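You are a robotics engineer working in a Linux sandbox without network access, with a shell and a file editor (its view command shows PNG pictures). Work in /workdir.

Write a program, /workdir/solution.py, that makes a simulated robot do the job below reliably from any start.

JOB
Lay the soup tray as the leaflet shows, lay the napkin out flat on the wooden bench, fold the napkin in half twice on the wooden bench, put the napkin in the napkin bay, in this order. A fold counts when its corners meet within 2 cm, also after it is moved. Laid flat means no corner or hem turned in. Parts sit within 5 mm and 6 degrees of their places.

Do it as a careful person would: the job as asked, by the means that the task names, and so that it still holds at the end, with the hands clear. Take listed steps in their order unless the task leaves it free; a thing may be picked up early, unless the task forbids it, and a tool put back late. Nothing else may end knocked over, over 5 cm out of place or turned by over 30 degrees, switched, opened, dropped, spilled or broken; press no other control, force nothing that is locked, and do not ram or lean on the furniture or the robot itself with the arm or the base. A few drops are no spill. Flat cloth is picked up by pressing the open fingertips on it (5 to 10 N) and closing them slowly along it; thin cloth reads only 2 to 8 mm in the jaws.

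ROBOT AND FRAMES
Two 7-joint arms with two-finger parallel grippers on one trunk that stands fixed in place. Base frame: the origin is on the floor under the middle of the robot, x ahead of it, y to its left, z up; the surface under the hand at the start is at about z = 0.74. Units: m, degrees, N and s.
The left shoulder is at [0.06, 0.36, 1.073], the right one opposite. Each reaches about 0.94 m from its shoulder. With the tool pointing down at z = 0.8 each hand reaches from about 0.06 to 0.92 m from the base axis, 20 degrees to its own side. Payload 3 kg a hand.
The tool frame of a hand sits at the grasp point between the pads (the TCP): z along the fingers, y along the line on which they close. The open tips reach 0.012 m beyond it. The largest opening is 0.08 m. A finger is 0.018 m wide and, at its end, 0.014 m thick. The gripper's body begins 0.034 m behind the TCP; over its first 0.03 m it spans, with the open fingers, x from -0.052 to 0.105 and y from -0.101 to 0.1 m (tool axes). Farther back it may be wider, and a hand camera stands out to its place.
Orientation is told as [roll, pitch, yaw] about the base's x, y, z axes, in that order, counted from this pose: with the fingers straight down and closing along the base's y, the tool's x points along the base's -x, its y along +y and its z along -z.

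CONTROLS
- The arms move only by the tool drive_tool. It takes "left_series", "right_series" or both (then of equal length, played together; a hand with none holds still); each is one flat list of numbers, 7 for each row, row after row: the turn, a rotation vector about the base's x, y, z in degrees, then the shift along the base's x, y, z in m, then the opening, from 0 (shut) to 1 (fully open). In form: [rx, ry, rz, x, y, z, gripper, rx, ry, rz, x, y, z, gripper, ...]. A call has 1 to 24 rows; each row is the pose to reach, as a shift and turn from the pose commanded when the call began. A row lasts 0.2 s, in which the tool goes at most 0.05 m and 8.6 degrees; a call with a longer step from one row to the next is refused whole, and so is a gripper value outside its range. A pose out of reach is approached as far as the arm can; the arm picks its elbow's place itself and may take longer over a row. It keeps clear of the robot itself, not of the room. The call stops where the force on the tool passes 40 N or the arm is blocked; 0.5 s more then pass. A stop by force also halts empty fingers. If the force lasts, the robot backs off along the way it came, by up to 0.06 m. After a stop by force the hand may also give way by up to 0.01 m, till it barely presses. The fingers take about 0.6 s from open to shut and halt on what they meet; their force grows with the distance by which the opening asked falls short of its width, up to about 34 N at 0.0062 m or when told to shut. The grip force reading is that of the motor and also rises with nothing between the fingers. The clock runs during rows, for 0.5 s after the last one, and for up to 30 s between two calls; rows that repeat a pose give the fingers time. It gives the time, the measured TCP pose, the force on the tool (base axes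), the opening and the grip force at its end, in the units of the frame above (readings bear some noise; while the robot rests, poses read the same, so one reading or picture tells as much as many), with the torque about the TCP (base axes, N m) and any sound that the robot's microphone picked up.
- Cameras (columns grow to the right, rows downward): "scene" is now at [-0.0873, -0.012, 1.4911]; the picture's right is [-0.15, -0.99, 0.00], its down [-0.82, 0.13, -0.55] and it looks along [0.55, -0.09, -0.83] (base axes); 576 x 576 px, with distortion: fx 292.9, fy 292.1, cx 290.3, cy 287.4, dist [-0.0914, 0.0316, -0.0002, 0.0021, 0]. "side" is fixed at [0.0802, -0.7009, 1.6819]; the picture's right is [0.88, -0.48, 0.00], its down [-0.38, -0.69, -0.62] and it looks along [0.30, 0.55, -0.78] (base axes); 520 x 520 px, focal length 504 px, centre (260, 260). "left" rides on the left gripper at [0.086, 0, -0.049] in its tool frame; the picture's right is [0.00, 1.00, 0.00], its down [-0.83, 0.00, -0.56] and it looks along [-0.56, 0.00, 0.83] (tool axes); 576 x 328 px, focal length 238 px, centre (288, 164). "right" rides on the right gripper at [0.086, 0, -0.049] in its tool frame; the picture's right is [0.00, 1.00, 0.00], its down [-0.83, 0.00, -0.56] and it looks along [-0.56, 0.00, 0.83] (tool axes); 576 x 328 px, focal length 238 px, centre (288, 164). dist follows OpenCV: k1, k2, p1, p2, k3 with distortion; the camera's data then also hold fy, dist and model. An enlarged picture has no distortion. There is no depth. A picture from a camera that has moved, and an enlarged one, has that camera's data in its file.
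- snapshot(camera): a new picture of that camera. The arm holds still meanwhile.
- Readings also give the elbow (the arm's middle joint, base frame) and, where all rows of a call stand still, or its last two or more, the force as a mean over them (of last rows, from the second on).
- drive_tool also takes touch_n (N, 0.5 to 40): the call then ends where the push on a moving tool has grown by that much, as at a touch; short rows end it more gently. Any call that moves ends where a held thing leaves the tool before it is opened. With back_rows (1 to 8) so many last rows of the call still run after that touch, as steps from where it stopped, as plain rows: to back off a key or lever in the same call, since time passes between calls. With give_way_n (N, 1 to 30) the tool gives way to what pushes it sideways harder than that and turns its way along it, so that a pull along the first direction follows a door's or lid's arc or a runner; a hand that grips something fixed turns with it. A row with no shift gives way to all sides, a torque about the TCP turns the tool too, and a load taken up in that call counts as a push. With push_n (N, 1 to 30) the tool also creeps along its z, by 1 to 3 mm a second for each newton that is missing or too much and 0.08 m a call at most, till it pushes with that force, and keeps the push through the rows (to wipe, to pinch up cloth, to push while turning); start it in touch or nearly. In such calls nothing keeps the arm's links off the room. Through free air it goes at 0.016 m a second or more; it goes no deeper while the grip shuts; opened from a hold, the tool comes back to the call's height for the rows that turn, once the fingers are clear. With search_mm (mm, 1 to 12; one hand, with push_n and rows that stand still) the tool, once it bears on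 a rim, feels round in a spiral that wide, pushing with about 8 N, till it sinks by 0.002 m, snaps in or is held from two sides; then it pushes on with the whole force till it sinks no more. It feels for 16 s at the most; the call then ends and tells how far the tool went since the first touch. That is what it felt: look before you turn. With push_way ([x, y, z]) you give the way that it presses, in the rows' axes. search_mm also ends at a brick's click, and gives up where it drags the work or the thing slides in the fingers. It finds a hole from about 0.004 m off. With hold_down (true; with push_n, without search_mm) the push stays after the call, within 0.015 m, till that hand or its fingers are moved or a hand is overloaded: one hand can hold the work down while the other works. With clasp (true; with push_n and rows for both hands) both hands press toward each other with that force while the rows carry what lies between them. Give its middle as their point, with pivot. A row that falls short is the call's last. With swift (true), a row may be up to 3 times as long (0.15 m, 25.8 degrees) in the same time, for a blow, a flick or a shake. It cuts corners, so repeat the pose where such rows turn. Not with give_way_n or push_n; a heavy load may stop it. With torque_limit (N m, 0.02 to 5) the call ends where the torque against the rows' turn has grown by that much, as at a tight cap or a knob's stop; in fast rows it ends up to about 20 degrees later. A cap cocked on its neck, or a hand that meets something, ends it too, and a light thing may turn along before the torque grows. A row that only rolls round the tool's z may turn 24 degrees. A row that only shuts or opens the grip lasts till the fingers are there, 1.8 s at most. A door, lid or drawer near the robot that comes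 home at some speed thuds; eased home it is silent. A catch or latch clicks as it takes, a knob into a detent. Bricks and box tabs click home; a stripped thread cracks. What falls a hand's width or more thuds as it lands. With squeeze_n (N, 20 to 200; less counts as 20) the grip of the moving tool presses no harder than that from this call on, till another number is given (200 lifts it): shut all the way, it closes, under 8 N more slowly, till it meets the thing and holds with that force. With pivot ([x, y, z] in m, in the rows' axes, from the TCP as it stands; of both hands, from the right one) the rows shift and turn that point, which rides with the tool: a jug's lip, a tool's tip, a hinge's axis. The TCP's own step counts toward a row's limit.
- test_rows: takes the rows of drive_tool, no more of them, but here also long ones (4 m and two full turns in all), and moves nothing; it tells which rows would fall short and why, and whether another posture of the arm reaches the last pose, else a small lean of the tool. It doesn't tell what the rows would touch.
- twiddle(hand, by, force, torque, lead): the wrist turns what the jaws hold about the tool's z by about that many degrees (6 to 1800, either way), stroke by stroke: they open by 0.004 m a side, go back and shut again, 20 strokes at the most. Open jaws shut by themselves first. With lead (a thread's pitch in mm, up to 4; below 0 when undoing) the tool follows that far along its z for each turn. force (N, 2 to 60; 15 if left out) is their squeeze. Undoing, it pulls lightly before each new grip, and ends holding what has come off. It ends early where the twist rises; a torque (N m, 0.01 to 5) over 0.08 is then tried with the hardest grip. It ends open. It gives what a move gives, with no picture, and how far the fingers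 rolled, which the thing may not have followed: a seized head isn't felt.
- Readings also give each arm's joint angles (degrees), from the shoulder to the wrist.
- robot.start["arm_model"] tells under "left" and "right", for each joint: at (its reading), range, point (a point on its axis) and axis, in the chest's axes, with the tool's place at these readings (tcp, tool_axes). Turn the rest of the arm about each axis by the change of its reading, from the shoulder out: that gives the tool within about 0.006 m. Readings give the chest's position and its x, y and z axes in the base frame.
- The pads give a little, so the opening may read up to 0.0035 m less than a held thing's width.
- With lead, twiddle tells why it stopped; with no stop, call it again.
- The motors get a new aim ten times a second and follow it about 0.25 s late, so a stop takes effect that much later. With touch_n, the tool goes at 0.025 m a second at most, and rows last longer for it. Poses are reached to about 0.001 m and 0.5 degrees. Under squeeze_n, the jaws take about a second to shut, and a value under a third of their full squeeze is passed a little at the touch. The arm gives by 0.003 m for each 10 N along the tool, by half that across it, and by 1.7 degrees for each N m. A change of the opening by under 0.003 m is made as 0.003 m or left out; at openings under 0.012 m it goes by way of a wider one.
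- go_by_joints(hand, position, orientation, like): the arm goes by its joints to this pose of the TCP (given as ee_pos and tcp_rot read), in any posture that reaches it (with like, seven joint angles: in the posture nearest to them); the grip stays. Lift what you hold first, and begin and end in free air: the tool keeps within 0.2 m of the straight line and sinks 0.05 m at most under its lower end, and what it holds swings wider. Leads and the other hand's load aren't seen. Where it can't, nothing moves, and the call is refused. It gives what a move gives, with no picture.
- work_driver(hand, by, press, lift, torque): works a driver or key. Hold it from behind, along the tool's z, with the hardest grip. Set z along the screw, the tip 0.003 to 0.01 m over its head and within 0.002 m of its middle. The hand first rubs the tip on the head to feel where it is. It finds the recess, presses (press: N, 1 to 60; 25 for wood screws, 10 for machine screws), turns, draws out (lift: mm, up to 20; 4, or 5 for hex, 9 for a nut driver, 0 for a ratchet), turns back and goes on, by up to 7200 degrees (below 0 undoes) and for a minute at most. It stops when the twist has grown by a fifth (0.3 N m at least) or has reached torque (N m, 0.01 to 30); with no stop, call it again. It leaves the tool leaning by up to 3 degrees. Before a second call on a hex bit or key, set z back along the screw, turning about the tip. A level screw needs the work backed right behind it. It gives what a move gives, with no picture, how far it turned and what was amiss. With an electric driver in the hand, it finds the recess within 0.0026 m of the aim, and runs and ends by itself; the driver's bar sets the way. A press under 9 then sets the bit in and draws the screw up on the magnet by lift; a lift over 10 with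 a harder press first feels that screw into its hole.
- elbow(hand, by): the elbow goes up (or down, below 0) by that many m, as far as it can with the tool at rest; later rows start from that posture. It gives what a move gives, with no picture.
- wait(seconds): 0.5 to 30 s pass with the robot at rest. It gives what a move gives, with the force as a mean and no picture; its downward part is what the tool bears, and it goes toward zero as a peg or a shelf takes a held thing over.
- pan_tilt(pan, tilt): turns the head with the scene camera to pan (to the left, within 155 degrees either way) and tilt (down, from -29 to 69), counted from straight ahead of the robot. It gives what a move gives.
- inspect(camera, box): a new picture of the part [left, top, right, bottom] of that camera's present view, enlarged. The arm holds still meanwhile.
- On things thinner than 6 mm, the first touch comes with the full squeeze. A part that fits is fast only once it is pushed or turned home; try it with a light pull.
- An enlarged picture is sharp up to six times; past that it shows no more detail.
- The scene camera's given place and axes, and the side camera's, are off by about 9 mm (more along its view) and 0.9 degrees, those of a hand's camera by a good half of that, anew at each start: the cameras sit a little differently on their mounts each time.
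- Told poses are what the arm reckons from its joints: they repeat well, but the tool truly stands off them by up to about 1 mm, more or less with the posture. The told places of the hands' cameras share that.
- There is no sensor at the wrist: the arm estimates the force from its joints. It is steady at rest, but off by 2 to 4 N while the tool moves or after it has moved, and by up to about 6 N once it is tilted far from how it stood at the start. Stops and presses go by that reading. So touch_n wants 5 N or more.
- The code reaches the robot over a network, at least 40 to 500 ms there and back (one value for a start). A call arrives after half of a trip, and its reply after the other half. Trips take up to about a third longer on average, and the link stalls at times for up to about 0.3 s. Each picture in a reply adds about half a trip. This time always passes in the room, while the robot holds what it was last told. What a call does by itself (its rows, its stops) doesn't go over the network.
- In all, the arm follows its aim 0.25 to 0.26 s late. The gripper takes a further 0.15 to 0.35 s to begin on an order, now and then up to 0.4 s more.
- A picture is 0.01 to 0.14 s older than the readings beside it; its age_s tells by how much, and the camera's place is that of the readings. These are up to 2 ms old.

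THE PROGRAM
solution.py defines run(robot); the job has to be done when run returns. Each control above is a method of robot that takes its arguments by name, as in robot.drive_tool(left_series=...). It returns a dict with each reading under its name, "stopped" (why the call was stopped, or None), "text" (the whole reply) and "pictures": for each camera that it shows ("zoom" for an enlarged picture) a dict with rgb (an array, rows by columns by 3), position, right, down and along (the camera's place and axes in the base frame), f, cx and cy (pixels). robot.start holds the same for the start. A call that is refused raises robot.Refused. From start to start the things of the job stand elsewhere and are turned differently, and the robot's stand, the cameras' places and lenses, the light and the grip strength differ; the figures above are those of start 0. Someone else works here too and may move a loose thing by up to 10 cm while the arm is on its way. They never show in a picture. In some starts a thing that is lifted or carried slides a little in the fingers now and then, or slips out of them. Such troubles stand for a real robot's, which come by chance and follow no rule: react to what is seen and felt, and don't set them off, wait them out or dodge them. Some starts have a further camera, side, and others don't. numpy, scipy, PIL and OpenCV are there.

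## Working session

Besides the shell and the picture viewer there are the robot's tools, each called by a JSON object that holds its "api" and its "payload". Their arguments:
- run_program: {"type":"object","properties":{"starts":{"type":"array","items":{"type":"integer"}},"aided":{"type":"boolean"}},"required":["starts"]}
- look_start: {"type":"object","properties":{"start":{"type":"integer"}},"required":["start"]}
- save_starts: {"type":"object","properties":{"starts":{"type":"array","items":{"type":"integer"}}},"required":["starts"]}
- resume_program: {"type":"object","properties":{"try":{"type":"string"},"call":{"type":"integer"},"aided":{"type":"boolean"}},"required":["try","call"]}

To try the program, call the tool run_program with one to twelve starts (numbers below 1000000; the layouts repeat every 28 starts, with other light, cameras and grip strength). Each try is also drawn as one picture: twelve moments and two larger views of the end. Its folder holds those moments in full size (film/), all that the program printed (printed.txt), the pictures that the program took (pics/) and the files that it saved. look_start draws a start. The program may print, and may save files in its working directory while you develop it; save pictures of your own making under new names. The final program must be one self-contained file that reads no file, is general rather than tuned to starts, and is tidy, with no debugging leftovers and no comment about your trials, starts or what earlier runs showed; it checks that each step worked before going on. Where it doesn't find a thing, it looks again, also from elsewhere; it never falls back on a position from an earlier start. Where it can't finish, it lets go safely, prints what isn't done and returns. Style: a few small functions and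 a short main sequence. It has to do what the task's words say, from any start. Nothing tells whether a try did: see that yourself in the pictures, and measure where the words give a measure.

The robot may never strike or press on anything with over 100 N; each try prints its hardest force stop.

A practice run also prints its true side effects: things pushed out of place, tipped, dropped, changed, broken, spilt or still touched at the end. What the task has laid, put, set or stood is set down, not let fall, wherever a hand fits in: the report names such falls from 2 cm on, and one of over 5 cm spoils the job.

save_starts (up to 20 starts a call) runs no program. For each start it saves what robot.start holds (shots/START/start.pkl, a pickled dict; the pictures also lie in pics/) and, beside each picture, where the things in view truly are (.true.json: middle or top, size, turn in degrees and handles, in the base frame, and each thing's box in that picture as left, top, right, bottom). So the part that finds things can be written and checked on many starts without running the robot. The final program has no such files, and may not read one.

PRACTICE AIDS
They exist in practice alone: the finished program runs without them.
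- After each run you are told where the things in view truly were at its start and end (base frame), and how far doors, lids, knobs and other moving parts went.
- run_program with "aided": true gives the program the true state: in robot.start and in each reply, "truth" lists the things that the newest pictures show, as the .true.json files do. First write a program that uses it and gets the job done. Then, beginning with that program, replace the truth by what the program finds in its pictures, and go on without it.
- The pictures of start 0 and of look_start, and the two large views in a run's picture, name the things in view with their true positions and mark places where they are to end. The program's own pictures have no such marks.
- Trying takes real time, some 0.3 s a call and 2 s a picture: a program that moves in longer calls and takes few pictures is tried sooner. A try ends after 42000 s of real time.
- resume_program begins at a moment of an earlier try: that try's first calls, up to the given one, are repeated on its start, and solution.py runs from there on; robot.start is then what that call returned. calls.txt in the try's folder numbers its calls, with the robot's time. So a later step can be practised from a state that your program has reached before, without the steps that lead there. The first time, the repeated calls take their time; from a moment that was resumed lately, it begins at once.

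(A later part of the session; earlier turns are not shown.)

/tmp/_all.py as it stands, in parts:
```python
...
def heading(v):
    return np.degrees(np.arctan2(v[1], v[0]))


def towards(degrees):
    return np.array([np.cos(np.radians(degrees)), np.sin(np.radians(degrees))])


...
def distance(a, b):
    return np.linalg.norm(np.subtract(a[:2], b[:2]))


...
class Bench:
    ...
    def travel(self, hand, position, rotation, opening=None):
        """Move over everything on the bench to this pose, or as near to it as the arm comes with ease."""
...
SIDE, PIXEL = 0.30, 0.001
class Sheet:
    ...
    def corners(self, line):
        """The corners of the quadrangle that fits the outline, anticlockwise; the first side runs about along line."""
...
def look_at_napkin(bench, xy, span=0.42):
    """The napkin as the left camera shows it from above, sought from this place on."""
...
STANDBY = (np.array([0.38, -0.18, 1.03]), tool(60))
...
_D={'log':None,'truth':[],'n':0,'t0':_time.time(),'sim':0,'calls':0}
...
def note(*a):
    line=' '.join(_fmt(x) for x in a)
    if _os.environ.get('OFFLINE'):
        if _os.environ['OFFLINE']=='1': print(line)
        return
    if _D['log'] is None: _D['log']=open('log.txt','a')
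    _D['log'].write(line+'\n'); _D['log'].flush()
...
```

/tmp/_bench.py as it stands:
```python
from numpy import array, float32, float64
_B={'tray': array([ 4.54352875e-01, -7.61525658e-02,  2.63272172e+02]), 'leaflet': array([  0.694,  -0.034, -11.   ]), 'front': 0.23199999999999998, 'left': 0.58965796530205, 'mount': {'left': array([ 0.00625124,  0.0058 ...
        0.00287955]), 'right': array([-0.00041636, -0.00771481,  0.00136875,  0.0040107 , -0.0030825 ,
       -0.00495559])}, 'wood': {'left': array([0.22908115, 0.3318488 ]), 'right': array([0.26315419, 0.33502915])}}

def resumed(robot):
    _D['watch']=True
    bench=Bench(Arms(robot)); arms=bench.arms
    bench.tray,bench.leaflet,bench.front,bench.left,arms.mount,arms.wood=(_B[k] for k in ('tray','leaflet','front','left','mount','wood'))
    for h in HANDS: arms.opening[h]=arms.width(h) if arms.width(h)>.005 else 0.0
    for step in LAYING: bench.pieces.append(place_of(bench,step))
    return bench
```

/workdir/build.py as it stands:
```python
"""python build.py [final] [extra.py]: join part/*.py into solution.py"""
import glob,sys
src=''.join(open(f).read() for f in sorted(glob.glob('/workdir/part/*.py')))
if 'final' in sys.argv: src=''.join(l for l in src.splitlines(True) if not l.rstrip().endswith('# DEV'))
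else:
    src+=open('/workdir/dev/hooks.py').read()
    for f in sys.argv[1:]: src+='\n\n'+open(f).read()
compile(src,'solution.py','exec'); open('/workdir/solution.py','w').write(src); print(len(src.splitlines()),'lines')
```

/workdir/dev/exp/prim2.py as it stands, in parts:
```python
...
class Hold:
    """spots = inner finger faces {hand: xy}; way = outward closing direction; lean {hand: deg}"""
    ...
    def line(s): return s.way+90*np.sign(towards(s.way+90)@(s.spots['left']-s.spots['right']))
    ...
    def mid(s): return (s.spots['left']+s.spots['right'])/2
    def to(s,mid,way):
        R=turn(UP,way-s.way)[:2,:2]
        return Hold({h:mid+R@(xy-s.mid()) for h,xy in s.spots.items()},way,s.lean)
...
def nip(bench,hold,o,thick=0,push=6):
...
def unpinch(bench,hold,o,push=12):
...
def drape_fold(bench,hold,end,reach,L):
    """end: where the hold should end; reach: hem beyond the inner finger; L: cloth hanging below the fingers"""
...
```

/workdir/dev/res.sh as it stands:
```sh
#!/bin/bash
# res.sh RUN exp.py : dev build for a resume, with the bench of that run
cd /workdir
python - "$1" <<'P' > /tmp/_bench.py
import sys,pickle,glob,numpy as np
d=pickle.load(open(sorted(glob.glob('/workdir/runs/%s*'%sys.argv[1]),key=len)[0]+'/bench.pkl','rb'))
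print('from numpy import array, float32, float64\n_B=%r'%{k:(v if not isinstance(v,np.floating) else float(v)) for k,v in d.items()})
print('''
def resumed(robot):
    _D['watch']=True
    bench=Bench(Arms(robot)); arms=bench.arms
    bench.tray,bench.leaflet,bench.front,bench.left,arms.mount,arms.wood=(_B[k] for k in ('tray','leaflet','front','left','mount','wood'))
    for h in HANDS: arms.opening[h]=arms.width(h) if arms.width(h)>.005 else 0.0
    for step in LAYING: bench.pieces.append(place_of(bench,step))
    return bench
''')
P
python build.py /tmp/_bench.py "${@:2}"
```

```bash
cd /workdir; cat part/50_bench.py part/70_napkin.py
```

```text
# ---------------------------------------------------------------- the bench and what stands on it

CELL, CORNER, CELLS = 0.002, np.array([-0.1, -1.0]), (650, 950)
MARGINS = (0.004, 0.007, 0.011, 0.018)
COUNTS = {"lid": 1, "bowl": 1, "tumbler": 1, "stand": 1, "coaster": 1, "shaker": 1, "dish": 3}
WARE, REST = (0.48, -0.47), {"left": np.array([0.42, 0.56, 1.02]), "right": np.array([0.42, -0.56, 1.02])}


def cells(points):
    index = np.clip(np.rint((np.asarray(points)[..., :2] - CORNER) / CELL).astype(int), 0, np.subtract(CELLS, 1))
    return index[..., 0], index[..., 1]


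def disc(radius):
    reach = int(radius / CELL + 0.5)
    return np.uint8(np.hypot(*np.mgrid[-reach:reach + 1, -reach:reach + 1]) <= radius / CELL + 0.3)


def tray_points(tray):
    tops = [box((x0, y0, height), (x1, y1, height), 0.003) for x0, y0, x1, y1, height in WALLS]
    points = np.vstack([*tops, box((-0.16, -0.145, 0), (0.16, 0.145, 0), 0.005), TRAY_EDGES[:, [0, 1, 4]]])
    return np.c_[on_tray(tray, points), FLOOR + points[:, 2]]


def leaflet_body(leaflet):
    """The leaflet's sloping face and the prop behind it."""
    across, up, _ = box((-0.21, 0, 0), (0.21, 0.4, 0), 0.005).T
    points = leaflet_points(leaflet[None], across, up)[0]
    return np.c_[points[:, :2], np.minimum(points[:, 2], BENCH + 0.267)]


def moved_with(piece, before, after):
    """The piece after the tray under it has gone from one pose to the other."""
    return piece.within(at(before, 0), turn(UP, before[2])).moved(at(after, 0), turn(UP, after[2]))


class Relief:
    """The height of what stands on the bench, cell by cell, grown sideways by each of the margins."""

    def __init__(self, ground_heights, points):
        heights = ground_heights.copy()
        np.maximum.at(heights, cells(points), points[:, 2])
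        self.grown = np.array([cv2.dilate(heights, disc(margin)) for margin in MARGINS])

    def rise(self, points):
        """For each margin, how far the points would have to rise to be clear."""
        return (self.grown[(slice(None), *cells(points))] - points[:, 2]).max(1)

    def crowding(self, points):
        return np.dot(self.rise(points) > -0.001, (20, 3, 1, 0.3))


class Bench:
    """Where everything was last seen, and the moves that keep clear of it. held is the piece in the right tool's frame."""

    def __init__(self, arms):
        self.arms, self.tray, self.leaflet, self.held, self.front, self.left = arms, None, None, None, None, None
        self.pieces, self.vacated = [], []
        self.heights = np.full(CELLS, BENCH, np.float32)
        for shoulder in SHOULDER.values():
            cv2.circle(self.heights, tuple(int(k) for k in cells(shoulder)[::-1]), int(0.11 / CELL), 1.15, -1)

    def relief(self, without=None):
        points = [np.zeros((0, 3))] + [piece.skin() for piece in self.pieces if piece is not without]
        points += [] if self.tray is None else [tray_points(self.tray)]
        points += [] if self.leaflet is None else [leaflet_body(self.leaflet)]
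        return Relief(self.heights, np.vstack(points))

    def room(self, xy):
        """Whether a piece can stand here, as far as the leaflet and the clutter go."""
        ahead, across = in_tray(self.leaflet, xy)
        return self.heights[cells(xy)] < BENCH + 0.02 and not (-0.005 < ahead < 0.25 and abs(across) < 0.21)

    def is_on_tray(self, xy):
        return np.all(abs(in_tray(self.tray, xy)) < [0.16, 0.145])

    def levels(self, xy):
        """The heights of what a piece may stand on here."""
        return (FLOOR,) if self.is_on_tray(xy) else (BENCH, BENCH + 0.01)

    def route(self, hand, position, rotation):
        """Poses that lead up, across at the lowest safe height, and down to this pose."""
        relief, start = self.relief(), self.arms.pose(hand)
        solid = np.vstack([hand_points(self.arms.width(hand))] + ([self.held.skin()] if self.held and hand == "right" else []))
        yaws = [yaw_and_lean(hand, *pose)[0] for pose in (start, (position, rotation))]
        count = int(max(np.linalg.norm(position - start[0]) / 0.04, abs(yaws[1] - yaws[0]) / 6.5)) + 2
        straight = between(hand, start, (position, rotation), np.linspace(0, 1, count))
        level, way = BENCH, straight
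        for _ in range(2):
            rises = [(p[2], relief.rise(solid @ r.T + p)[-1] + 0.015) for p, r in way]
            level = max([level] + [z + rise for z, rise in rises if rise > 0])
            way = [eased(hand, at(p, max(p[2], level)), r) for p, r in straight]
        return way[int(start[0][2] > level):] + [(position, rotation)] * int(position[2] < level)

    def travel(self, hand, position, rotation, opening=None):
        """Move over everything on the bench to this pose, or as near to it as the arm comes with ease."""
        for _ in range(2):
            way = self.route(hand, position, rotation)
            stopped = self.arms.go(*({hand: (*pose, opening if k else None)} for k, pose in enumerate(way, len(way) == 1)))
            if not stopped or "left the tool" in stopped:
                return
            here, turned = self.arms.pose(hand)
            self.arms.go({hand: eased(hand, at(here, max(here[2], BENCH + 0.22)), turned)})
            self.arms.repose(hand, *eased(hand, at(position, max(position[2], BENCH + 0.24)), rotation))
        raise Unfinished(f"the {hand} arm cannot get to {np.round(position, 2)}")

    def rest(self, hand):
        self.travel(hand, REST[hand], tool(0), FULLY_OPEN)

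    def look(self, hand):
        return self.arms.look(hand).without([self.held.moved(*self.arms.pose("right"))] if self.held else [])

    def view(self, hand, xy, span, yaw, slant, z=BENCH):
        self.travel(hand, *viewpoint(at(xy, z), span, yaw, slant), None if self.held else FULLY_OPEN)
        return self.look(hand)

    def set_tray(self, tray):
        """Take this for the tray's pose; what stands on it has gone along."""
        self.pieces = [moved_with(p, self.tray, tray) if self.is_on_tray(p.middle) else p for p in self.pieces]
        self.tray = tray

    def find_tray(self, hand):
        """Find the tray, and by it this camera's true place on its mount and the colour of the bench's wood."""
        arms, side = self.arms, 1 if hand == "right" else -1
        for xy in ((0.45, -0.05), (0.45, -0.25), (0.45, 0.1), (0.38, -0.1)):
            overview = self.view(hand, xy, 0.48, 0, 0)
            tray, _, quality = fit_tray(search_tray(overview), [overview])
            note("tray searched", tray, quality)  # DEV
            if quality > 0.3:
                self.set_tray(tray)
                yaw = heading(at(tray, 0) - SHOULDER[hand])
                views = [overview] + [self.view(hand, tray, span, yaw + side * a, slant) for span, a, slant in ((0.34, 60, 15), (0.26, -90, 20))]
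                views = [view.without(self.pieces) for view in views]
                tray, mount, quality = fit_tray(tray, views, arms.mount[hand], (0.014, 0.01, 0.006, 0.003, 0.002))
                note_tray("tray", tray, quality, mount)  # DEV
                if quality > 0.5:
                    self.set_tray(tray)
                    arms.mount[hand], arms.wood[hand] = mount, arms.wood[hand] + wood_tint(overview, tray)
                    return
        raise Unfinished("the tray was not found")

    def find_edges(self):
        """Where the bench ends in front and on the left: lines that two views agree on, with less yellow beyond."""
        corner, step, rises = np.array([0.18, self.tray[1] + 0.26]), np.repeat([-1.0, 1.0], 4), []
        for middle in ((0.25, 0.1), (0.32, 0.18)):
            view = self.view("left", corner + middle, 0.45, 0, 0)
            yellow = ground(view, view.tint.sum(2), BENCH, corner, (170, 260), CELL)
            rises.append([np.correlate(np.median(yellow[:110, :130], axis=1), step), np.correlate(np.median(yellow[90:], axis=0), -step)])
        self.front, self.left = corner + CELL * np.array([np.minimum(*rise).argmax() + 4 for rise in zip(*rises)])
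        note("edges", self.front, self.left)  # DEV

    def follow_tray(self, view):
        """Bring the tray's pose up to date by this view, or seek the tray anew if it has been moved."""
        tray, _, quality = fit_tray(self.tray, [view.without(self.pieces)], reaches=(0.005, 0.002, 0.001), slack=(0.002, 0.002, 0.3))
        note_tray("local", tray, quality)  # DEV
        if quality > 0.45:
            self.set_tray(tray)
        else:
            self.find_tray("right")

    def find_leaflet(self):
        self.leaflet = search_leaflet([self.view("right", (0.72, y), 0.5, yaw, 42) for y, yaw in ((-0.02, 0), (-0.2, 0))])
        note_leaflet(self.leaflet)  # DEV

    def note_clutter(self, views):
        """Enter the tableware's board and the cloth that lies about, both more yellow than the bench."""
        for yellow, z, top in ((0.14, 0.01, 0.01), (0.44, 0.03, 0.06)):
            seen = [ground(view, view.free, BENCH + z, CORNER, CELLS, CELL) for view in views]
            shown = [ground(view, view.free & (view.tint[..., 1] > yellow), BENCH + z, CORNER, CELLS, CELL) for view in views]
            patch = cv2.morphologyEx(np.uint8(sum(shown) > 0.6 * sum(seen)), cv2.MORPH_OPEN, disc(0.012))
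            self.heights = np.maximum(self.heights, BENCH + top * patch.astype(np.float32))

    def missing(self):
        return {kind: count - have for kind, count in COUNTS.items() if (have := sum(p.kind == kind for p in self.pieces)) < count}

    def find_pieces(self, near):
        """Look round this place, then over the rest of the bench, till every piece is found."""
        places = [(near, 0.42, 0), (near, 0.32, 35), (WARE, 0.42, 20), (self.tray, 0.42, 0), ((0.6, -0.55), 0.42, 0),
                  ((0.4, -0.65), 0.42, 0), ((0.45, 0.1), 0.42, 35)]
        for xy, span, yaw in places:
            if not self.missing():
                return
            views = [self.view("right", xy, span, yaw + a, slant) for a, slant in ((90, 25), (0, 0), (-70, 25))]
            self.note_clutter(views)
            for kind, count in self.missing().items():
                self.pieces += search_pieces(kind, count, views, self, xy, 1.6 * span)
        if self.missing():
            raise Unfinished("not found: " + ", ".join(self.missing()))

    def beside(self, piece):
        """The pieces but this one and those that it stands on or under."""
        return [other for other in self.pieces if distance(other.middle, piece.middle) > 0.02]

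    def seen_again(self, piece, view):
        """The piece as this view shows it, or None if it is no longer about there."""
        view = view.without(self.beside(piece))
        fit = fit_piece(piece, [view], SLIDING, (0.005, 0.003, 0.002))
        fit.colour = coloured_share(fit, [view])
        note_piece("again", fit, piece)  # DEV
        return fit if convincing(fit) and np.linalg.norm(fit.middle - piece.middle) < 0.012 else None

    def refresh(self, piece, view):
        """The piece as this view shows it; if it is gone, it is sought and None returned."""
        seen = self.seen_again(piece, view)
        if seen:
            self.pieces[self.pieces.index(piece)] = seen
        else:
            self.seek([piece])
        return seen

    def check_pieces(self, view, pieces):
        """Seek again those of these pieces that this view should show where they were, and does not."""
        self.seek([piece for piece in pieces
                   if view.without(self.beside(piece)).sees(piece.skin()).mean() > 0.7 and not self.seen_again(piece, view)])

    def measure(self, piece):
        """Fit the piece anew from three sides, or else seek it."""
        yaw = heading(piece.middle - SHOULDER["right"]) + 30
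        views = [self.view("right", piece.middle, 0.24, yaw + a, 25, piece.middle[2]).without(self.beside(piece)) for a in (80, 0, -80)]
        fit = best_fit(piece.kind, piece.middle, [piece.lowest()], views)
        note_piece("measured", fit, piece)  # DEV
        if convincing(fit):
            self.pieces[self.pieces.index(piece)] = fit
        else:
            self.seek([piece])

    def seek(self, gone):
        self.pieces = [piece for piece in self.pieces if piece not in gone]
        if gone:
            self.find_pieces(gone[0].middle)


# ---------------------------------------------------------------- seeing the napkin

SIDE, PIXEL = 0.30, 0.001


class Sheet:
    """The napkin as seen from straight above. Its outline runs anticlockwise, in steps of 4 mm."""

    def __init__(self, view, middle, z):
        self.view, self.corner = view, np.asarray(middle[:2]) - 0.4
        tint, free = (ground(view, image, z, self.corner, (800, 800), PIXEL) for image in (view.tint, view.free))
        self.white = ramp(tint[..., 0], 0.8, 0.2).astype(np.float32)
        red = cv2.morphologyEx(np.uint8((tint[..., 0] > 0.4) & (tint[..., 1] < 0.05)) & free, cv2.MORPH_OPEN, np.ones((3, 3)))
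        cloth = (tint[..., 0] - 2 * tint[..., 1] > 0.36) & cv2.dilate(red, disc(0.014)) & free
        cloth = cv2.morphologyEx(cloth, cv2.MORPH_CLOSE, disc(0.014))
        rim = max(cv2.findContours(cloth, cv2.RETR_EXTERNAL, cv2.CHAIN_APPROX_NONE)[0], key=cv2.contourArea, default=np.zeros((1, 1, 2), int))
        self.mask = cv2.fillPoly(np.zeros_like(cloth), [rim], 1)
        self.share = self.mask.sum() * (PIXEL / SIDE) ** 2
        self.whole = not (cv2.dilate(self.mask, disc(0.008)) > free).any()
        rim = gaussian_filter1d(self.corner + PIXEL * rim[:, 0, ::-1], 2.5, axis=0, mode="wrap")
        run = np.r_[0, np.cumsum(np.linalg.norm(np.diff(rim, axis=0), axis=1))]
        self.outline = np.array([np.interp(np.arange(0, run[-1] + 1e-6, 0.004), run, rim[:, k]) for k in (0, 1)]).T
        self.inward = unit(np.roll(self.outline, -2, 0) - np.roll(self.outline, 2, 0))[:, ::-1] * [-1, 1]
        self.middle = (self.outline.min(0) + self.outline.max(0)) / 2

    def sample(self, image, xy):
        return map_coordinates(image, np.moveaxis((xy - self.corner) / PIXEL, -1, 0), order=1)

    def hems(self):
        """How much each place of the outline is a hem: red at first, with a white line running along behind."""
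        depths = np.arange(0.008, 0.043, 0.002)
        inward = unit(gaussian_filter1d(self.inward, 2, axis=0, mode="wrap"))
        across = self.sample(self.white * self.mask, self.outline[:, None] + depths[:, None] * inward[:, None])
        across = uniform_filter1d(across, 10, axis=0, mode="wrap")
        return ramp(across[:, depths > 0.024].max(1) - across[:, depths < 0.021].max(1), 0.2, 0.5)

    def grain(self):
        """How much each place of the outline runs along the lines of the pattern."""
        dx, dy = np.gradient(cv2.GaussianBlur(self.white, (0, 0), 2)) * cv2.erode(self.mask, disc(0.012))
        size, bearing = np.hypot(dx, dy), 4 * np.arctan2(dy, dx)
        total, cos, sin = (self.sample(cv2.GaussianBlur(size * part, (0, 0), 12), self.outline + 0.02 * self.inward)
                           for part in (1, np.cos(bearing), np.sin(bearing)))
        bearing = 4 * np.arctan2(*gaussian_filter1d(self.inward, 3, axis=0, mode="wrap").T[::-1])
        return ramp((cos * np.cos(bearing) + sin * np.sin(bearing)) / (total + 1e-6), 0.1, 0.5)

    def corners(self, line):
        """The corners of the quadrangle that fits the outline, anticlockwise; the first side runs about along line."""
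        slope = -cv2.minAreaRect(np.float32(self.outline * [1000, -1000]))[2]
        slope += 90 * round((line - slope) / 90)
        lines = []
        for a in slope + np.arange(0, 360, 90):
            along, depth = (self.outline @ np.array([towards(a), towards(a + 90)]).T).T
            along, depth = ramp(along, along.min(), along.max()), ramp(depth, depth.min(), depth.max())
            side = self.outline[(abs(along - 0.5) < 0.36) & (depth < 0.4)]
            dx, dy, x, y = cv2.fitLine(np.float32(side * 1000), cv2.DIST_HUBER, 2, 0.01, 0.01)[:, 0]
            lines.append(np.cross([x / 1000, y / 1000, 1], [dx, dy, 0]))
        crossings = np.cross(np.roll(lines, 1, axis=0), lines)
        return crossings[:, :2] / crossings[:, 2:]


def look_at_napkin(bench, xy, span=0.42):
    """The napkin as the left camera shows it from above, sought from this place on."""
    for place in (xy, (0.75, bench.left - 0.2), (0.45, bench.left - 0.22), bench.tray, (0.8, bench.left - 0.25)):
        for _ in range(3):
            slant = np.clip((place[0] - 0.55) * 120, 0, 30)
            view = bench.view("left", np.add(place[:2], (0.1 * span, 0)), span, 0, slant)
            sheet = Sheet(view.without(bench.pieces), place, FLOOR if bench.is_on_tray(place) else BENCH + 0.001)
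            note_sheet(sheet)  # DEV
            if sheet.share < 0.06:
                break
            if sheet.whole and distance(sheet.middle, place) < 0.12:
                return sheet
            place, span = sheet.middle, span + 0.03
        else:
            return sheet
    raise Unfinished("the napkin was not found")
```

```bash
cd /workdir; cat part/80_folding.py dev/hooks.py dev/cloth_run.py
```

```text
# ---------------------------------------------------------------- handling the napkin

LOW, LEAN = BENCH + 0.023, 15
STANDBY = (np.array([0.38, -0.18, 1.03]), tool(60))
KNOB = dict(inset=10, ends=0.035, inset1=0.014, grab=0.05, push=12)  # DEV


class Grip:
    """Both hands on a line from right to left, half a span from its middle, leaning apart and closing across it."""

    def __init__(self, middle, line, half, lean=LEAN):
        self.middle, self.line, self.half, self.lean = np.asarray(middle), line, half, lean
        self.ends = middle + half * np.outer([1, -1], towards(line))
        self.poses = {hand: (at(end - side * 0.0056 * towards(line), LOW), tool(line + 90 + 90 * side, -lean))
                      for hand, side, end in zip(HANDS, (1, -1), self.ends)}

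    def to(self, middle, line):
        return Grip(middle, line, self.half, self.lean)

    def __str__(self):  # DEV
        return _fmt((self.middle, self.line, self.half))  # DEV


def shifted(poses, xy, z):
    """The poses moved by this much, and leant as far as reach asks."""
    return {hand: eased(hand, position + at(xy, z), rotation) for hand, (position, rotation) in poses.items()}


def cleared(relief, poses):
    """The poses, raised together till the hands are clear of everything."""
    rise = max(relief.rise(hand_points(0.04) @ rotation.T + position)[1] for position, rotation in poses.values())
    return shifted(poses, (0, 0), max(rise + 0.004, 0))


def effort(relief, poses, opening=0.04):
    """The cost of pressing in these poses, by room, by reach and by how stiff an arm is close to its shoulder."""
    cost = 0
    for hand, (position, rotation) in poses.items():
        strained = strain(hand, position, rotation)
        cost += relief.crowding(hand_points(opening) @ rotation.T + position) + 2 * strained ** 2 + 40 * max(strained - 0.9, 0)
        cost += 200 * max(0.355 - distance(position - 0.207 * rotation[:, 2], SHOULDER[hand]), 0)
    return cost


def is_free(bench, relief, points, margin):
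    """Whether all these places are on the bare bench."""
    on_bench = (points[:, 0] > bench.front + margin) & (points[:, 1] < bench.left - margin)
    return on_bench.all() and relief.grown[(-1, *cells(points))].max() < BENCH + 0.005


def patch(middle, line, width, depth):
    """Places all over a rectangle that is so wide along line."""
    return on_tray([*middle, line], box((-width / 2, -depth / 2, 0), (width / 2, depth / 2, 0), 0.03))


def empty_hands(arms, hands):
    return [hand for hand in hands if arms.width(hand) < 0.0006]


def hover(bench, poses, opening):
    """Bring the hands over these poses, one after the other and each in its natural posture, and then down to them."""
    arms, middle = bench.arms, np.mean([position for position, _ in poses.values()], axis=0)
    for hand, (position, rotation) in poses.items():
        above = eased(hand, position + 0.15 * UP + 0.05 * unit(position - middle), rotation)
        try:
            bench.travel(hand, *above, opening)
        except Unfinished:
            return False
        arms.repose(hand, *above)
    return not arms.go(shifted(poses, (0, 0), 0.04), poses, hold=1)


def grip_cloth(arms, hands):
    """Ease off the bench and shut the fingers. Returns the hands that are empty."""
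    arms.go({hand: (arms.pose(hand)[0] + 0.001 * UP, None, 0.0) for hand in hands}, hold=2)
    weak = [hand for hand in hands if arms.state[hand + "_grip_force"] < 15 and not empty_hands(arms, [hand])]
    if weak:
        arms.go({hand: (arms.pose(hand)[0] + 0.002 * UP,) for hand in hands}, hold=3)
    return empty_hands(arms, hands)


def pinch(bench, poses, opening):
    """Press the open fingertips on the cloth and close them slowly along it. Tells whether every hand holds it."""
    arms, empty = bench.arms, list(poses)
    if not hover(bench, poses, opening):
        return False
    for wider in (min(opening + 0.014, FULLY_OPEN), None):
        arms.go({hand: () for hand in empty}, {hand: (None, None, 0.008) for hand in empty}, rows=6, push_n=6)
        empty = grip_cloth(arms, empty)
        if not empty or not wider:
            return not empty
        note("pinch again", empty)  # DEV
        arms.go({hand: poses[hand] for hand in empty}, {hand: (None, None, wider) for hand in empty}, rows=2, hold=1)


def drape(bench, poses, way, length):
    """Lower the hanging cloth on a slope that ends at these poses, so that it comes to lie behind the hands.

    Tells whether they still held it at the end.
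    """
    arms, relief, back = bench.arms, bench.relief(), -towards(way)
    arms.go(shifted(poses, (length + 0.02) * back, length + 0.012), hold=2)
    note_cloth(arms, "hang")  # DEV
    slope = [((s * (length - 0.015) + 0.02) * back, s * (length - 0.025) + 0.005) for s in (0.75, 0.5, 0.25, 0)]
    arms.go(*(cleared(relief, shifted(poses, *step)) for step in slope + [((0, 0), -0.001)]), hold=1)
    note_cloth(arms, "laid")  # DEV
    return not empty_hands(arms, poses)


def release(bench, hands, opening=0.03):
    """Open the fingers, draw them up, and take the right hand out of the way."""
    arms = bench.arms
    poses = {hand: arms.pose(hand) for hand in hands}
    arms.go({hand: (position + 0.002 * UP, None, opening) for hand, (position, _) in poses.items()}, rows=3)
    arms.go({hand: (position + 0.06 * UP - 0.02 * rotation[:, 2],) for hand, (position, rotation) in poses.items()}, rows=3)
    note_cloth(arms, "released")  # DEV
    if "right" in hands:
        bench.travel("right", *STANDBY)


def carry(bench, start, end, way, length, floor=0.0):
    """Lift the cloth that both hands hold, swing it round, and lay it out along way with the hands ending at end."""
    arms, height, goal = bench.arms, length + 0.03, end.middle - (length + 0.02) * towards(way)
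    arms.go(shifted(start.poses, (0, 0), 0.05), shifted(start.poses, (0, 0), height + 0.125 * (floor > 0)), step=0.035)
    shares = np.linspace(0, 1, int(abs(end.line - start.line) / 15) + 2)[1:]
    grips = [start.to(start.middle + s * (goal - start.middle), start.line + s * (end.line - start.line)) for s in shares]
    arms.go(*(shifted(grip.poses, (0, 0), height + 0.125 * (floor > 0)) for grip in grips), step=0.04)
    return drape(bench, shifted(end.poses, (0, 0), floor), way, length)


def lay_by_two(bench, start, opening, end, way, length):
    """Pinch the cloth with both hands and lay it out anew. Tells whether they held it throughout."""
    done = pinch(bench, start.poses, opening)
    note_cloth(bench.arms, "pinched")  # DEV
    done = done and carry(bench, start, end, way, length)
    release(bench, HANDS)
    return done


# ---------------------------------------------------------------- spreading the napkin

def plan_square(bench):
    """The middle of the place where the napkin is spread, and the line along its near side."""
    def cost(place):
        middle, line = place
        if not is_free(bench, relief, patch(middle, line, SIDE + 0.02, SIDE + 0.02), 0.025):
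            return np.inf
        ahead = towards(line - 90)
        return sum(weight * effort(relief, Grip(middle + d * ahead, line, 0.12).poses) for weight, d in ((1, -0.14), (1, 0), (0.3, 0.13)))

    relief = bench.relief()
    places = itertools.product(bench.front + np.arange(0.19, 0.35, 0.02), bench.left - np.arange(0.19, 0.41, 0.02), range(90, 65, -6))
    return min(((np.array([x, y]), line) for x, y, line in places), key=cost)


def is_flat(sheet):
    sides = np.linalg.norm(np.diff(sheet.corners(90)[[0, 1, 2, 3, 0]], axis=0), axis=1) if sheet.share > 0.9 else [0]
    gaps = np.linalg.norm(sheet.corners(90)[:, None] - sheet.outline, axis=2).min(1) if sheet.share > 0.9 else [1]
    note("flat?", sheet.share, np.array(sides), np.array(gaps), sheet.hems().mean())  # DEV
    return sheet.share > 0.95 and min(sides) > 0.96 * SIDE and max(gaps) < 0.013 and sheet.hems().mean() > 0.75


def choose_grip(bench, sheet, tried):
    """Two places for the hands, not tried lately: far apart on one hem if possible, else at the two ends of the cloth.

    Returns the grip, the length of the hem (0 if none) and the side of the grip's line, +90 or -90, on which the cloth lies.
    """
    relief, outline, count = bench.relief(), sheet.outline, len(sheet.outline)
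    first, steps = (index.ravel() for index in np.mgrid[0:count:2, 40:count // 2 + 1:2])
    chords = np.linalg.norm(outline[(first + steps) % count] - outline[first], axis=1)
    sums = np.cumsum(np.tile(np.maximum(sheet.hems(), 0.65 * sheet.grain()), 2))
    straight = (0.004 * steps < 1.03 * chords) & (chords < 1.04 * SIDE)
    hem = straight * ramp((sums[first + steps] - sums[first]) / steps, 0.35, 0.95)
    for k in np.argsort(-chords * (1 + 3 * hem))[:2500]:
        edge, inset = hem[k] > 0.25, int(np.clip((steps[k] - 36) / 2, 2, KNOB["inset"]))
        a, b = outline[(first[k] + np.array([inset, steps[k] - inset] if edge else [0, steps[k]])) % count]
        a, b = (a, b) + (0.02 * unit(b - a)[::-1] * [-1, 1] if edge else KNOB["ends"] * unit(b - a) * [[1], [-1]])
        grip = Grip((a + b) / 2, (heading(b - a) + 20) % 180 - 20, distance(a, b) / 2)
        if not (0 < grip.line < 135 and grip.half > 0.07) or any(abs(grip.ends - ends).max() < 0.025 for ends in tried):
            continue
        if sheet.sample(sheet.mask, grip.ends).all() and is_free(bench, relief, grip.ends, 0.03) and effort(relief, grip.poses) < 8:
            return grip, chords[k] * edge, 90 * np.sign(towards(grip.line) @ (b - a))
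    return None, 0, 0


def lay_by_one(bench, sheet, square, tried):
    """Pinch the cloth near its edge with the left hand and draw it out along the square's diagonal."""
    arms, relief, way = bench.arms, bench.relief(), square[1] + 145
    places = [xy for xy in (sheet.outline + KNOB["ends"] * sheet.inward)[::6]
              if sheet.sample(sheet.mask, xy + 0.012 * towards(np.arange(0, 360, 60)).T).all()
              and xy[0] > bench.front + 0.03 and xy[1] < bench.left - 0.03 and all(abs(xy - ends).max() > 0.025 for ends in tried)]
    grips = [{"left": (at(xy, LOW + 0.008 * bench.is_on_tray(xy)), tool(yaw, pitch))}
             for xy in places or [sheet.middle] for yaw in (-120, -60, 0) for pitch in (0, -15, 15)]
    poses = min(grips, key=lambda poses: effort(relief, poses) - 10 * distance(poses["left"][0], sheet.middle))
    note("by one", poses["left"][0], effort(relief, poses))  # DEV
    if pinch(bench, poses, 0.04):
        arms.go(shifted(poses, (0, 0), 0.1), shifted(poses, 0.3 * (square[0] - poses["left"][0][:2]), 0.4))
        drape(bench, {"left": (at(square[0] + 0.17 * towards(way), LOW + 0.005), tool(way - 270))}, way, 0.37)
    release(bench, ["left"], 0.05)
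    return [poses["left"][0][:2]]


def spread(bench, square, near):
    """Lay the napkin out again and again, each time by a longer stretch of hem, till it lies flat."""
    (middle, line), tried = square, []
    for _ in range(16):
        sheet = look_at_napkin(bench, near)
        if is_flat(sheet):
            return sheet
        grip, hem, side = choose_grip(bench, sheet, tried)
        note("grip", grip, hem, side)  # DEV
        if grip is None:
            tried = tried[-2:] + lay_by_one(bench, sheet, square, tried)
        else:
            way = line - (side if hem > 0.9 * SIDE else 90 if hem else -90)
            end = grip.to(middle + 0.135 * towards(way), line)
            lay_by_two(bench, grip, 0.032 if hem > 0.9 * SIDE else 0.046, end, way, 0.29 if hem else 0.26)
            tried = tried[-2:] + [grip.ends] + ([end.ends] if hem < 0.9 * SIDE else [])
        near = middle
        if _D["sim"] > 700: break  # DEV
    raise Unfinished("the napkin could not be laid flat")


# ---------------------------------------------------------------- folding the napkin

def second_grip(spine, line, width):
    """The grip across the middle of a strip whose spine lies there along line."""
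    return Grip(spine + 0.067 * towards(line + 90), line + 90, 0.068)


def plan_strip(bench):
    """The middle of the spine of the once folded napkin, and the line along it."""
    def cost(place):
        spine, line = place
        if not is_free(bench, relief, patch(spine + 0.075 * towards(line + 90), line, SIDE + 0.02, SIDE / 2 + 0.03), 0.025):
            return np.inf
        grips = Grip(spine, line, 0.135, 5), second_grip(spine, line, SIDE / 2), second_grip(spine + 0.07 * towards(line), line, SIDE / 2)
        return sum(effort(relief, grip.poses, FULLY_OPEN) for grip in grips) + abs(line - 12) / 30

    relief = bench.relief()
    places = itertools.product(bench.front + np.arange(0.19, 0.32, 0.02), bench.left - np.arange(0.25, 0.47, 0.02), range(0, 25, 6))
    return min(((np.array([x, y]), line) for x, y, line in places), key=cost)


def fold_once(bench, sheet, strip):
    """Pinch up the flat napkin along its middle line, so that both halves hang evenly, and lay it down as a strip."""
    corners, (spine, line) = sheet.corners(80), strip
    right, left = (corners[0] + corners[3]) / 2, (corners[1] + corners[2]) / 2
    grip = Grip((right + left) / 2, heading(left - right), distance(left, right) / 2 - KNOB["inset1"], 5)
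    note("fold 1", grip, effort(bench.relief(), grip.poses))  # DEV
    if not lay_by_two(bench, grip, 0.038, grip.to(spine + 0.012 * towards(line + 90), line), line - 90, 0.14):
        return None
    return look_at_napkin(bench, spine + 0.075 * towards(line + 90), 0.36)


def fold_again(bench, sheet, line):
    """The same across the strip, with the fingers wide open so that they gather both layers."""
    corners = sheet.corners(line)
    spine, edge = corners[:2].mean(0), corners[2:].mean(0)
    grip = second_grip(spine, heading(edge - spine) - 90, distance(edge, spine))
    way = grip.line - 90
    note("fold 2", grip, effort(bench.relief(), grip.poses, FULLY_OPEN))  # DEV
    if not lay_by_two(bench, grip, 0.076, grip.to(grip.middle + 0.07 * towards(way), grip.line), way, 0.125):
        return None
    return look_at_napkin(bench, grip.middle, 0.26)


def scoop(bench, grip):
    """Take all layers at the spine: one finger of each hand presses on the cloth and stays, the other sweeps in from beyond."""
    def poses(opening, sunk):
        tip = min(np.arcsin(0.002 / (opening + 0.014)), np.radians(4))
        shift = at((opening / 2 + 0.012 * np.sin(tip)) * towards(grip.line - 90), (opening / 2 + 0.014) * np.sin(tip))
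        return {hand: (position + shift + sunk[hand], turn(at(towards(grip.line), 0), np.degrees(tip)) @ rotation, opening)
                for hand, (position, rotation) in grip.poses.items()}

    arms, wide = bench.arms, KNOB["grab"] + 0.012
    above = poses(wide, dict.fromkeys(HANDS, 0))
    if not hover(bench, {hand: pose[:2] for hand, pose in above.items()}, wide):
        return False
    arms.go({hand: () for hand in HANDS}, rows=6, push_n=6)
    sunk = {hand: arms.pose(hand)[0] - above[hand][0] for hand in HANDS}
    note_cloth(arms, "touched")  # DEV
    arms.go(*(poses(opening, sunk) for opening in np.linspace(wide, 0.012, 9)), rows=2, push_n=KNOB["push"])
    return not grip_cloth(arms, HANDS)


def plan_bay(bench, grip):
    """Where the hands end, and the way that they go, to lay the folded napkin into the bay."""
    def cost(option):
        end, way = option
        rises = [cleared(relief, poses)["left"][0][2] - poses["left"][0][2]
                 for poses in (shifted(end.poses, -back * towards(way), 0.006 + 0.8 * back) for back in (0, 0.04, 0.08))]
        return 300 * max(rises) + effort(relief, shifted(end.poses, (0, 0), 0.15)) + abs(end.line - 90) / 100

    relief, bay = bench.relief(), on_tray(bench.tray, BAY)
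    options = [(grip.to(bay + 0.033 * towards(way), line), way) for way in bench.tray[2] + np.arange(0, 360, 90)
               for line in (way + 110 + np.array([0, 180])) % 360 - 20 if line < 200]
    note("bay", [(str(option[0]), option[1], cost(option)) for option in options])  # DEV
    return min(options, key=cost)


def put_in_bay(bench, sheet, line):
    """Carry the folded napkin by its spine and lay it into the bay."""
    corners = sheet.corners(line + 90)
    line = heading(corners[1] - corners[0])
    grip = Grip(corners[:2].mean(0) + KNOB["grab"] * towards(line + 90), line, 0.068)
    note("fold 3", grip, effort(bench.relief(), grip.poses))  # DEV
    held = scoop(bench, grip)
    note_cloth(bench.arms, "scooped")  # DEV
    held = held and carry(bench, grip, *plan_bay(bench, grip), 0.155 - KNOB["grab"] + 0.005, FLOOR - BENCH)
    release(bench, HANDS, 0.04)
    return look_at_napkin(bench, on_tray(bench.tray, BAY), 0.26) if held else None


# ---- dev hooks
import time as _time, pickle as _pickle, os as _os
np.set_printoptions(suppress=True, precision=4, linewidth=200)
_KIND={'straw bowl stand':'stand','clay soup bowl':'bowl','soup bowl lid':'lid','sauce dish':'dish','cork coaster':'coaster','red clay tumbler':'tumbler','salt shaker':'shaker'}
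_D={'log':None,'truth':[],'n':0,'t0':_time.time(),'sim':0,'calls':0}
def _fmt(x):
    if isinstance(x,(float,np.floating)): return '%.4g'%x
    if isinstance(x,(tuple,list)): return '('+' '.join(_fmt(y) for y in x)+')'
    if isinstance(x,np.ndarray): return '['+' '.join(_fmt(y) for y in np.round(x.astype(float),4).ravel())+']'
    return str(x)
def note(*a):
    line=' '.join(_fmt(x) for x in a)
    if _os.environ.get('OFFLINE'):
        if _os.environ['OFFLINE']=='1': print(line)
        return
    if _D['log'] is None: _D['log']=open('log.txt','a')
    _D['log'].write(line+'\n'); _D['log'].flush()
def note_move(arms,path,origin,options):
    s=arms.state; _D['sim']=s['time_s']
    note('  go t=%.1f r=%d'%(s['time_s'],_time.time()-_D['t0']),s['stopped'] or '',options or '',*[(h[0],np.array(s[h+'_ee_pos']),np.array(s[h+'_tcp_rot']),'err',round(1000*np.linalg.norm(s[h+'_ee_pos']-origin[h][0]),1),np.array(s[h+'_contact_force']),s[h+'_gripper_width'],s[h+'_grip_force']) for h in path])
def note_view(arms,hand,reply,view):
    _D['n']+=1; _D['truth']=reply.get('truth') or []
    note('  view',_D['n'],hand,np.array(arms.state[hand+'_joint angles']))
    pic=dict(view.picture); pic['rgb']=cv2.imencode('.png',pic['rgb'])[1]
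    pic.update(tcp=arms.pose(hand),width=arms.width(hand),mount=arms.mount[hand],wood=arms.wood[hand],truth=_D['truth'],hand=hand)
    _pickle.dump(pic,open('view%03d.pkl'%_D['n'],'wb'))
def _true(piece):
    T=[t for t in _D['truth'] if _KIND.get(t['name'])==piece.kind]
    if not T: return ''
    t=min(T,key=lambda t:distance(t['centre'],piece.middle))
    return 'true err %s tilt %s'%(_fmt(((piece.middle-t['centre'])*1000).round(1)),t['tilt'])
def note_piece(tag,piece,before=None):
    note(' ',tag,piece.kind,piece.middle,'tilt %.1f m %.2f c %.2f'%(piece.tilt(),piece.match,getattr(piece,'colour',-1)),'' if before is None else ('moved',((piece.middle-before.middle)*1000).round(1)),_true(piece))
def note_tray(tag,tray,quality,mount=None):
    T=[t for t in _D['truth'] if t['name']=='soup tray']
    note(' ',tag,tray,'q %.2f'%quality,'' if mount is None else np.r_[np.degrees(mount[:3]),mount[3:]*1000].round(2),T and (T[0]['centre'],T[0]['yaw']))
def note_leaflet(L):
    T=[t for t in _D['truth'] if 'leaflet' in t['name']]
    note('  leaflet',L,T and L-np.r_[T[0]['centre'][:2]-.0965*towards(T[0]['yaw']+90),T[0]['yaw']+90])
def note_held(arms,held,seen):
    s=seen.within(*arms.pose('right')); T=[t for t in _D['truth'] if _KIND.get(t['name'])==held.kind]
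    p,R=arms.pose('right')
    tr=T and ((min((np.array(t['centre']) for t in T),key=lambda c:distance(c,seen.middle))-p)@R-held.middle)*1000
    note('  held',held.kind,'seen-model',((s.middle-held.middle)*1000).round(1),'turn %.1f m %.2f'%(angle(s.axis,held.axis),seen.match),'true-model',tr if len(T)==0 else tr.round(1))
def _nap():
    T=[t for t in _D['truth'] if t['name']=='napkin']
    if not T: return 'napkin unseen'
    K=np.array(T[0]['own_corners']); _D['K']=K
    d=[int(round(1000*np.linalg.norm(K[i]-K[j]))) for i,j in ((0,1),(1,2),(2,3),(3,0),(0,2),(1,3))]
    return 'NAP open %.2f top %.3f d %s K %s'%(T[0]['lies_open'],T[0]['top_z'],d,(K*1000).round().astype(int).tolist())
def note_sheet(sheet):
    note(' sheet v%d share %.3f whole %d'%(_D['n'],sheet.share,sheet.whole),sheet.middle,_nap())
def note_cloth(arms,tag):
    if not _D.get('watch'): return note(' ',tag,[arms.width(h) for h in HANDS])
    r=arms.robot.snapshot(camera='scene'); _D['truth']=r.get('truth') or []
    note(' ',tag,[arms.width(h) for h in HANDS],_nap())
import re as _re
def start_no(robot):
    m=_re.search(r'start(\d+)',_os.getcwd())
    key=tuple(np.round(robot.start['left_ee_pos'],3))
    return int(m[1]) if m else _STARTS.get(key,0)
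def setup(robot):
    _D['watch']=True
    bench=Bench(Arms(robot))
    robot.pan_tilt(pan=18,tilt=52)
    bench.rest("right"); bench.find_tray("left"); bench.find_edges(); bench.rest("left")
    bench.find_tray("right"); bench.find_leaflet(); bench.travel("right",*STANDBY)
    for step in LAYING: bench.pieces.append(place_of(bench,step))
    _pickle.dump(dict(tray=bench.tray,leaflet=bench.leaflet,front=bench.front,left=bench.left,mount=bench.arms.mount,wood=bench.arms.wood),open('bench.pkl','wb'))
    return bench
def iron(bench,sheet):
    arms=bench.arms
    K=_D['K'].copy(); mid=K[:,:2].mean(0)
    for k in K:
        if k[2]<0.747: continue
        xy=k[:2]+0.010*unit(mid-k[:2])
        if xy[0]<bench.front+0.02 or xy[1]>bench.left-0.02: continue
        poses=min(({"left":(at(xy,LOW+0.004),tool(yaw,pitch))} for yaw in (-120,-60,0) for pitch in (0,-15,15)),key=lambda p:effort(bench.relief(),p,0))
        note('iron',k,effort(bench.relief(),poses,0))
        if hover(bench,poses,0.0):
            arms.go({"left":()},rows=10,push_n=6)
            note_cloth(arms,'pressed')
            arms.go({"left":(arms.pose("left")[0]+0.06*UP,)},rows=3,hold=3)
            note_cloth(arms,'ironed')
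    return look_at_napkin(bench,sheet.middle)
def run(robot):
    s=start_no(robot); note('start',s,_os.getcwd())
    v=_ORDER.index(s) if s in _ORDER else 0
    KNOB.update(inset=(10,4)[v%4==3],ends=(0.035,0.015)[v%4==3],inset1=(0.024,0.014)[v%2],grab=(0.046,0.056)[v//2%2],push=(12,15)[v//4%2])
    note('knob',KNOB)
    bench=setup(robot)
    square,strip=plan_square(bench),plan_strip(bench); note('plans',square,strip)
    try:
        sheet=spread(bench,square,(0.78,bench.left-0.2))
        if v%3==0: sheet=iron(bench,sheet)
        sheet=fold_once(bench,sheet,strip)
        sheet=sheet and fold_again(bench,sheet,strip[1])
        sheet=sheet and put_in_bay(bench,sheet,strip[1])
    except Unfinished as trouble: note('UNFINISHED',trouble)
    except Exception:
        import traceback; note('CRASH',traceback.format_exc())
_ORDER=[0,1,3,5,6,11,12,13,15,21,23,25]
_STARTS={(0.496, 0.175, 1.02): 0, (0.518, 0.177, 1.041): 1, (0.601, 0.231, 1.052): 2, (0.539, 0.196, 1.068): 3, (0.577, 0.224, 1.039): 4, (0.5, 0.152, 0.999): 5, (0.602, 0.341, 1.073): 6, (0.406, 0.056, 1.067): 7, (0.508, 0.179, 1.046): 8, (0.632, 0.28, 1.065): 9, (0.546, 0.287, 1.076): 10, (0.437, 0.278, 1.038): 11, (0.613, 0.281, 1.048): 12, (0.541, 0.272, 1.045): 13, (0.594, 0.186, 0.999): 14, (0.601, 0.212, 1.014): 15, (0.477, 0.274, 1.029): 16, (0.605, 0.242, 1.035): 17, (0.596, 0.336, 0.978): 18, (0.629, 0.187, 1.016): 19, (0.54, 0.174, 1.031): 20, (0.581, 0.255, 1.047): 21, (0.65, 0.253, 1.061): 22, (0.619, 0.213, 0.978): 23, (0.637, 0.162, 1.003): 24, (0.577, 0.165, 1.036): 25, (0.564, 0.221, 0.999): 26, (0.492, 0.18, 1.069): 27}
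```

```bash
cd /workdir; cat > dev/exp/e55.py <<'E'
def run(robot):
    bench=resumed(robot); arms=bench.arms
    sheet=look_at_napkin(bench,(0.52,0.26),0.33)
    K=_D['K'][:,:2].copy(); C=sheet.corners(10); note('C',C)
    order=np.argsort(-K[:,0]); far,near=order[:2],order[2:]
    way=heading(C[0]-C[1]); u=towards(way-90); w=towards(way); o=0.074; reach=o+0.013
    O=C[0]+u*max((K[near]-C[0])@u)+w*np.min((K[near]-C[0])@w)
    S=O+u*((C[3]-O)@u-0.017)
    hold=Hold({'right':O-reach*w+0.006*u,'left':S-reach*w},way,dict(left=18,right=4))
    note('spacing',distance(*hold.spots.values()),hold.spots)
    if not nip(bench,hold,o,0,8): return
    end=hold.to(np.array([0.52,0.2]),130)
    drape_fold(bench,hold,end,reach,SIDE-reach+0.003)
    K=_D['K'][:,:2]; T=K[far].mean(0); w=towards(end.way); u=towards(end.line())
    end=end.to(end.mid()+T+0.010*u-(reach-0.006)*w-end.spots['right'],end.way)
    unpinch(bench,end,o)
    bench.travel('right',*STANDBY)
    sheet=look_at_napkin(bench,end.mid(),0.28)
E
dev/res.sh 047_start6 dev/exp/prim2.py dev/exp/e55.py; cat tools/lg.sh
```

```text
1704 lines
#!/bin/bash
# lg.sh RUN : log without the plain moves
grep -vE "^  go t=[0-9.]+ r=[0-9]+  +[({]|^  view|^repose " /workdir/runs/$1/log.txt | cut -c1-${2:-200}
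```

{"api": "resume_program", "payload": {"try": "050_start6", "call": 95, "aided": true}}

```text
start 6: the program ran to its end; ended at 230 s after 45 calls; force stops 2, the hardest at 43 N; side effects: none; picture: runs/055_start6/film.png
truly, at the start (base frame, m): soup tray middle [0.454, -0.077, 0.751], turned -97.0 degrees; straw bowl stand middle [0.269, -0.413, 0.762], turned -96.0 degrees; clay soup bowl middle [0.304, -0.546, 0.781], turned -171.0 degrees; soup bowl lid middle [0.432, -0.456, 0.771], turned -88.0 degrees; sauce dish middle [0.563, -0.413, 0.767], turned -88.0 degrees; sauce dish middle [0.541, -0.547, 0.767], turned -50.0 degrees; sauce dish middle [0.429, -0.552, 0.767], turned -81.0 degrees; cork coaster middle [0.42, -0.352, 0.757], turned -88.0 degrees; red clay tumbler middle [0.504, -0.349, 0.786], turned -88.0 degrees; salt shaker middle [0.664, -0.412, 0.769], turned 148.0 degrees; napkin middle [0.834, 0.411, 0.758], its own corners [[0.805, 0.379, 0.741], [0.777, 0.456, 0.78], [0.783, 0.482, 0.741], [0.909, 0.354, 0.741]], 26% lying open; wooden bench top [0.63, -0.1, 0.74], turned -90.0 degrees; napkin bay top [0.414, -0.01, 0.746], turned -97.0 degrees; tray leaflet middle [0.785, -0.052, 0.873], turned -101.0 degrees; table ware board middle [0.429, -0.438, 0.745], turned -88.0 degrees
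truly, at the end (base frame, m): soup tray middle [0.454, -0.077, 0.751], turned -97.0 degrees; straw bowl stand middle [0.269, -0.413, 0.762], turned -96.0 degrees; clay soup bowl middle [0.304, -0.546, 0.781], turned -171.0 degrees; soup bowl lid middle [0.432, -0.456, 0.771], turned -88.0 degrees; sauce dish middle [0.563, -0.413, 0.767], turned -88.0 degrees; sauce dish middle [0.541, -0.547, 0.767], turned -50.0 degrees; sauce dish middle [0.429, -0.552, 0.767], turned -81.0 degrees; cork coaster middle [0.42, -0.352, 0.757], turned -88.0 degrees; red clay tumbler middle [0.504, -0.349, 0.786], turned -88.0 degrees; salt shaker middle [0.664, -0.412, 0.769], turned 148.0 degrees; napkin middle [0.581, 0.301, 0.749], its own corners [[0.562, 0.237, 0.769], [0.569, 0.247, 0.761], [0.502, 0.293, 0.741], [0.536, 0.294, 0.741]], 31% lying open; wooden bench top [0.63, -0.1, 0.74], turned -90.0 degrees; napkin bay top [0.414, -0.01, 0.746], turned -97.0 degrees; table ware board middle [0.429, -0.438, 0.745], turned -88.0 degrees; tray leaflet middle [0.785, -0.052, 0.873], turned -101.0 degrees
```

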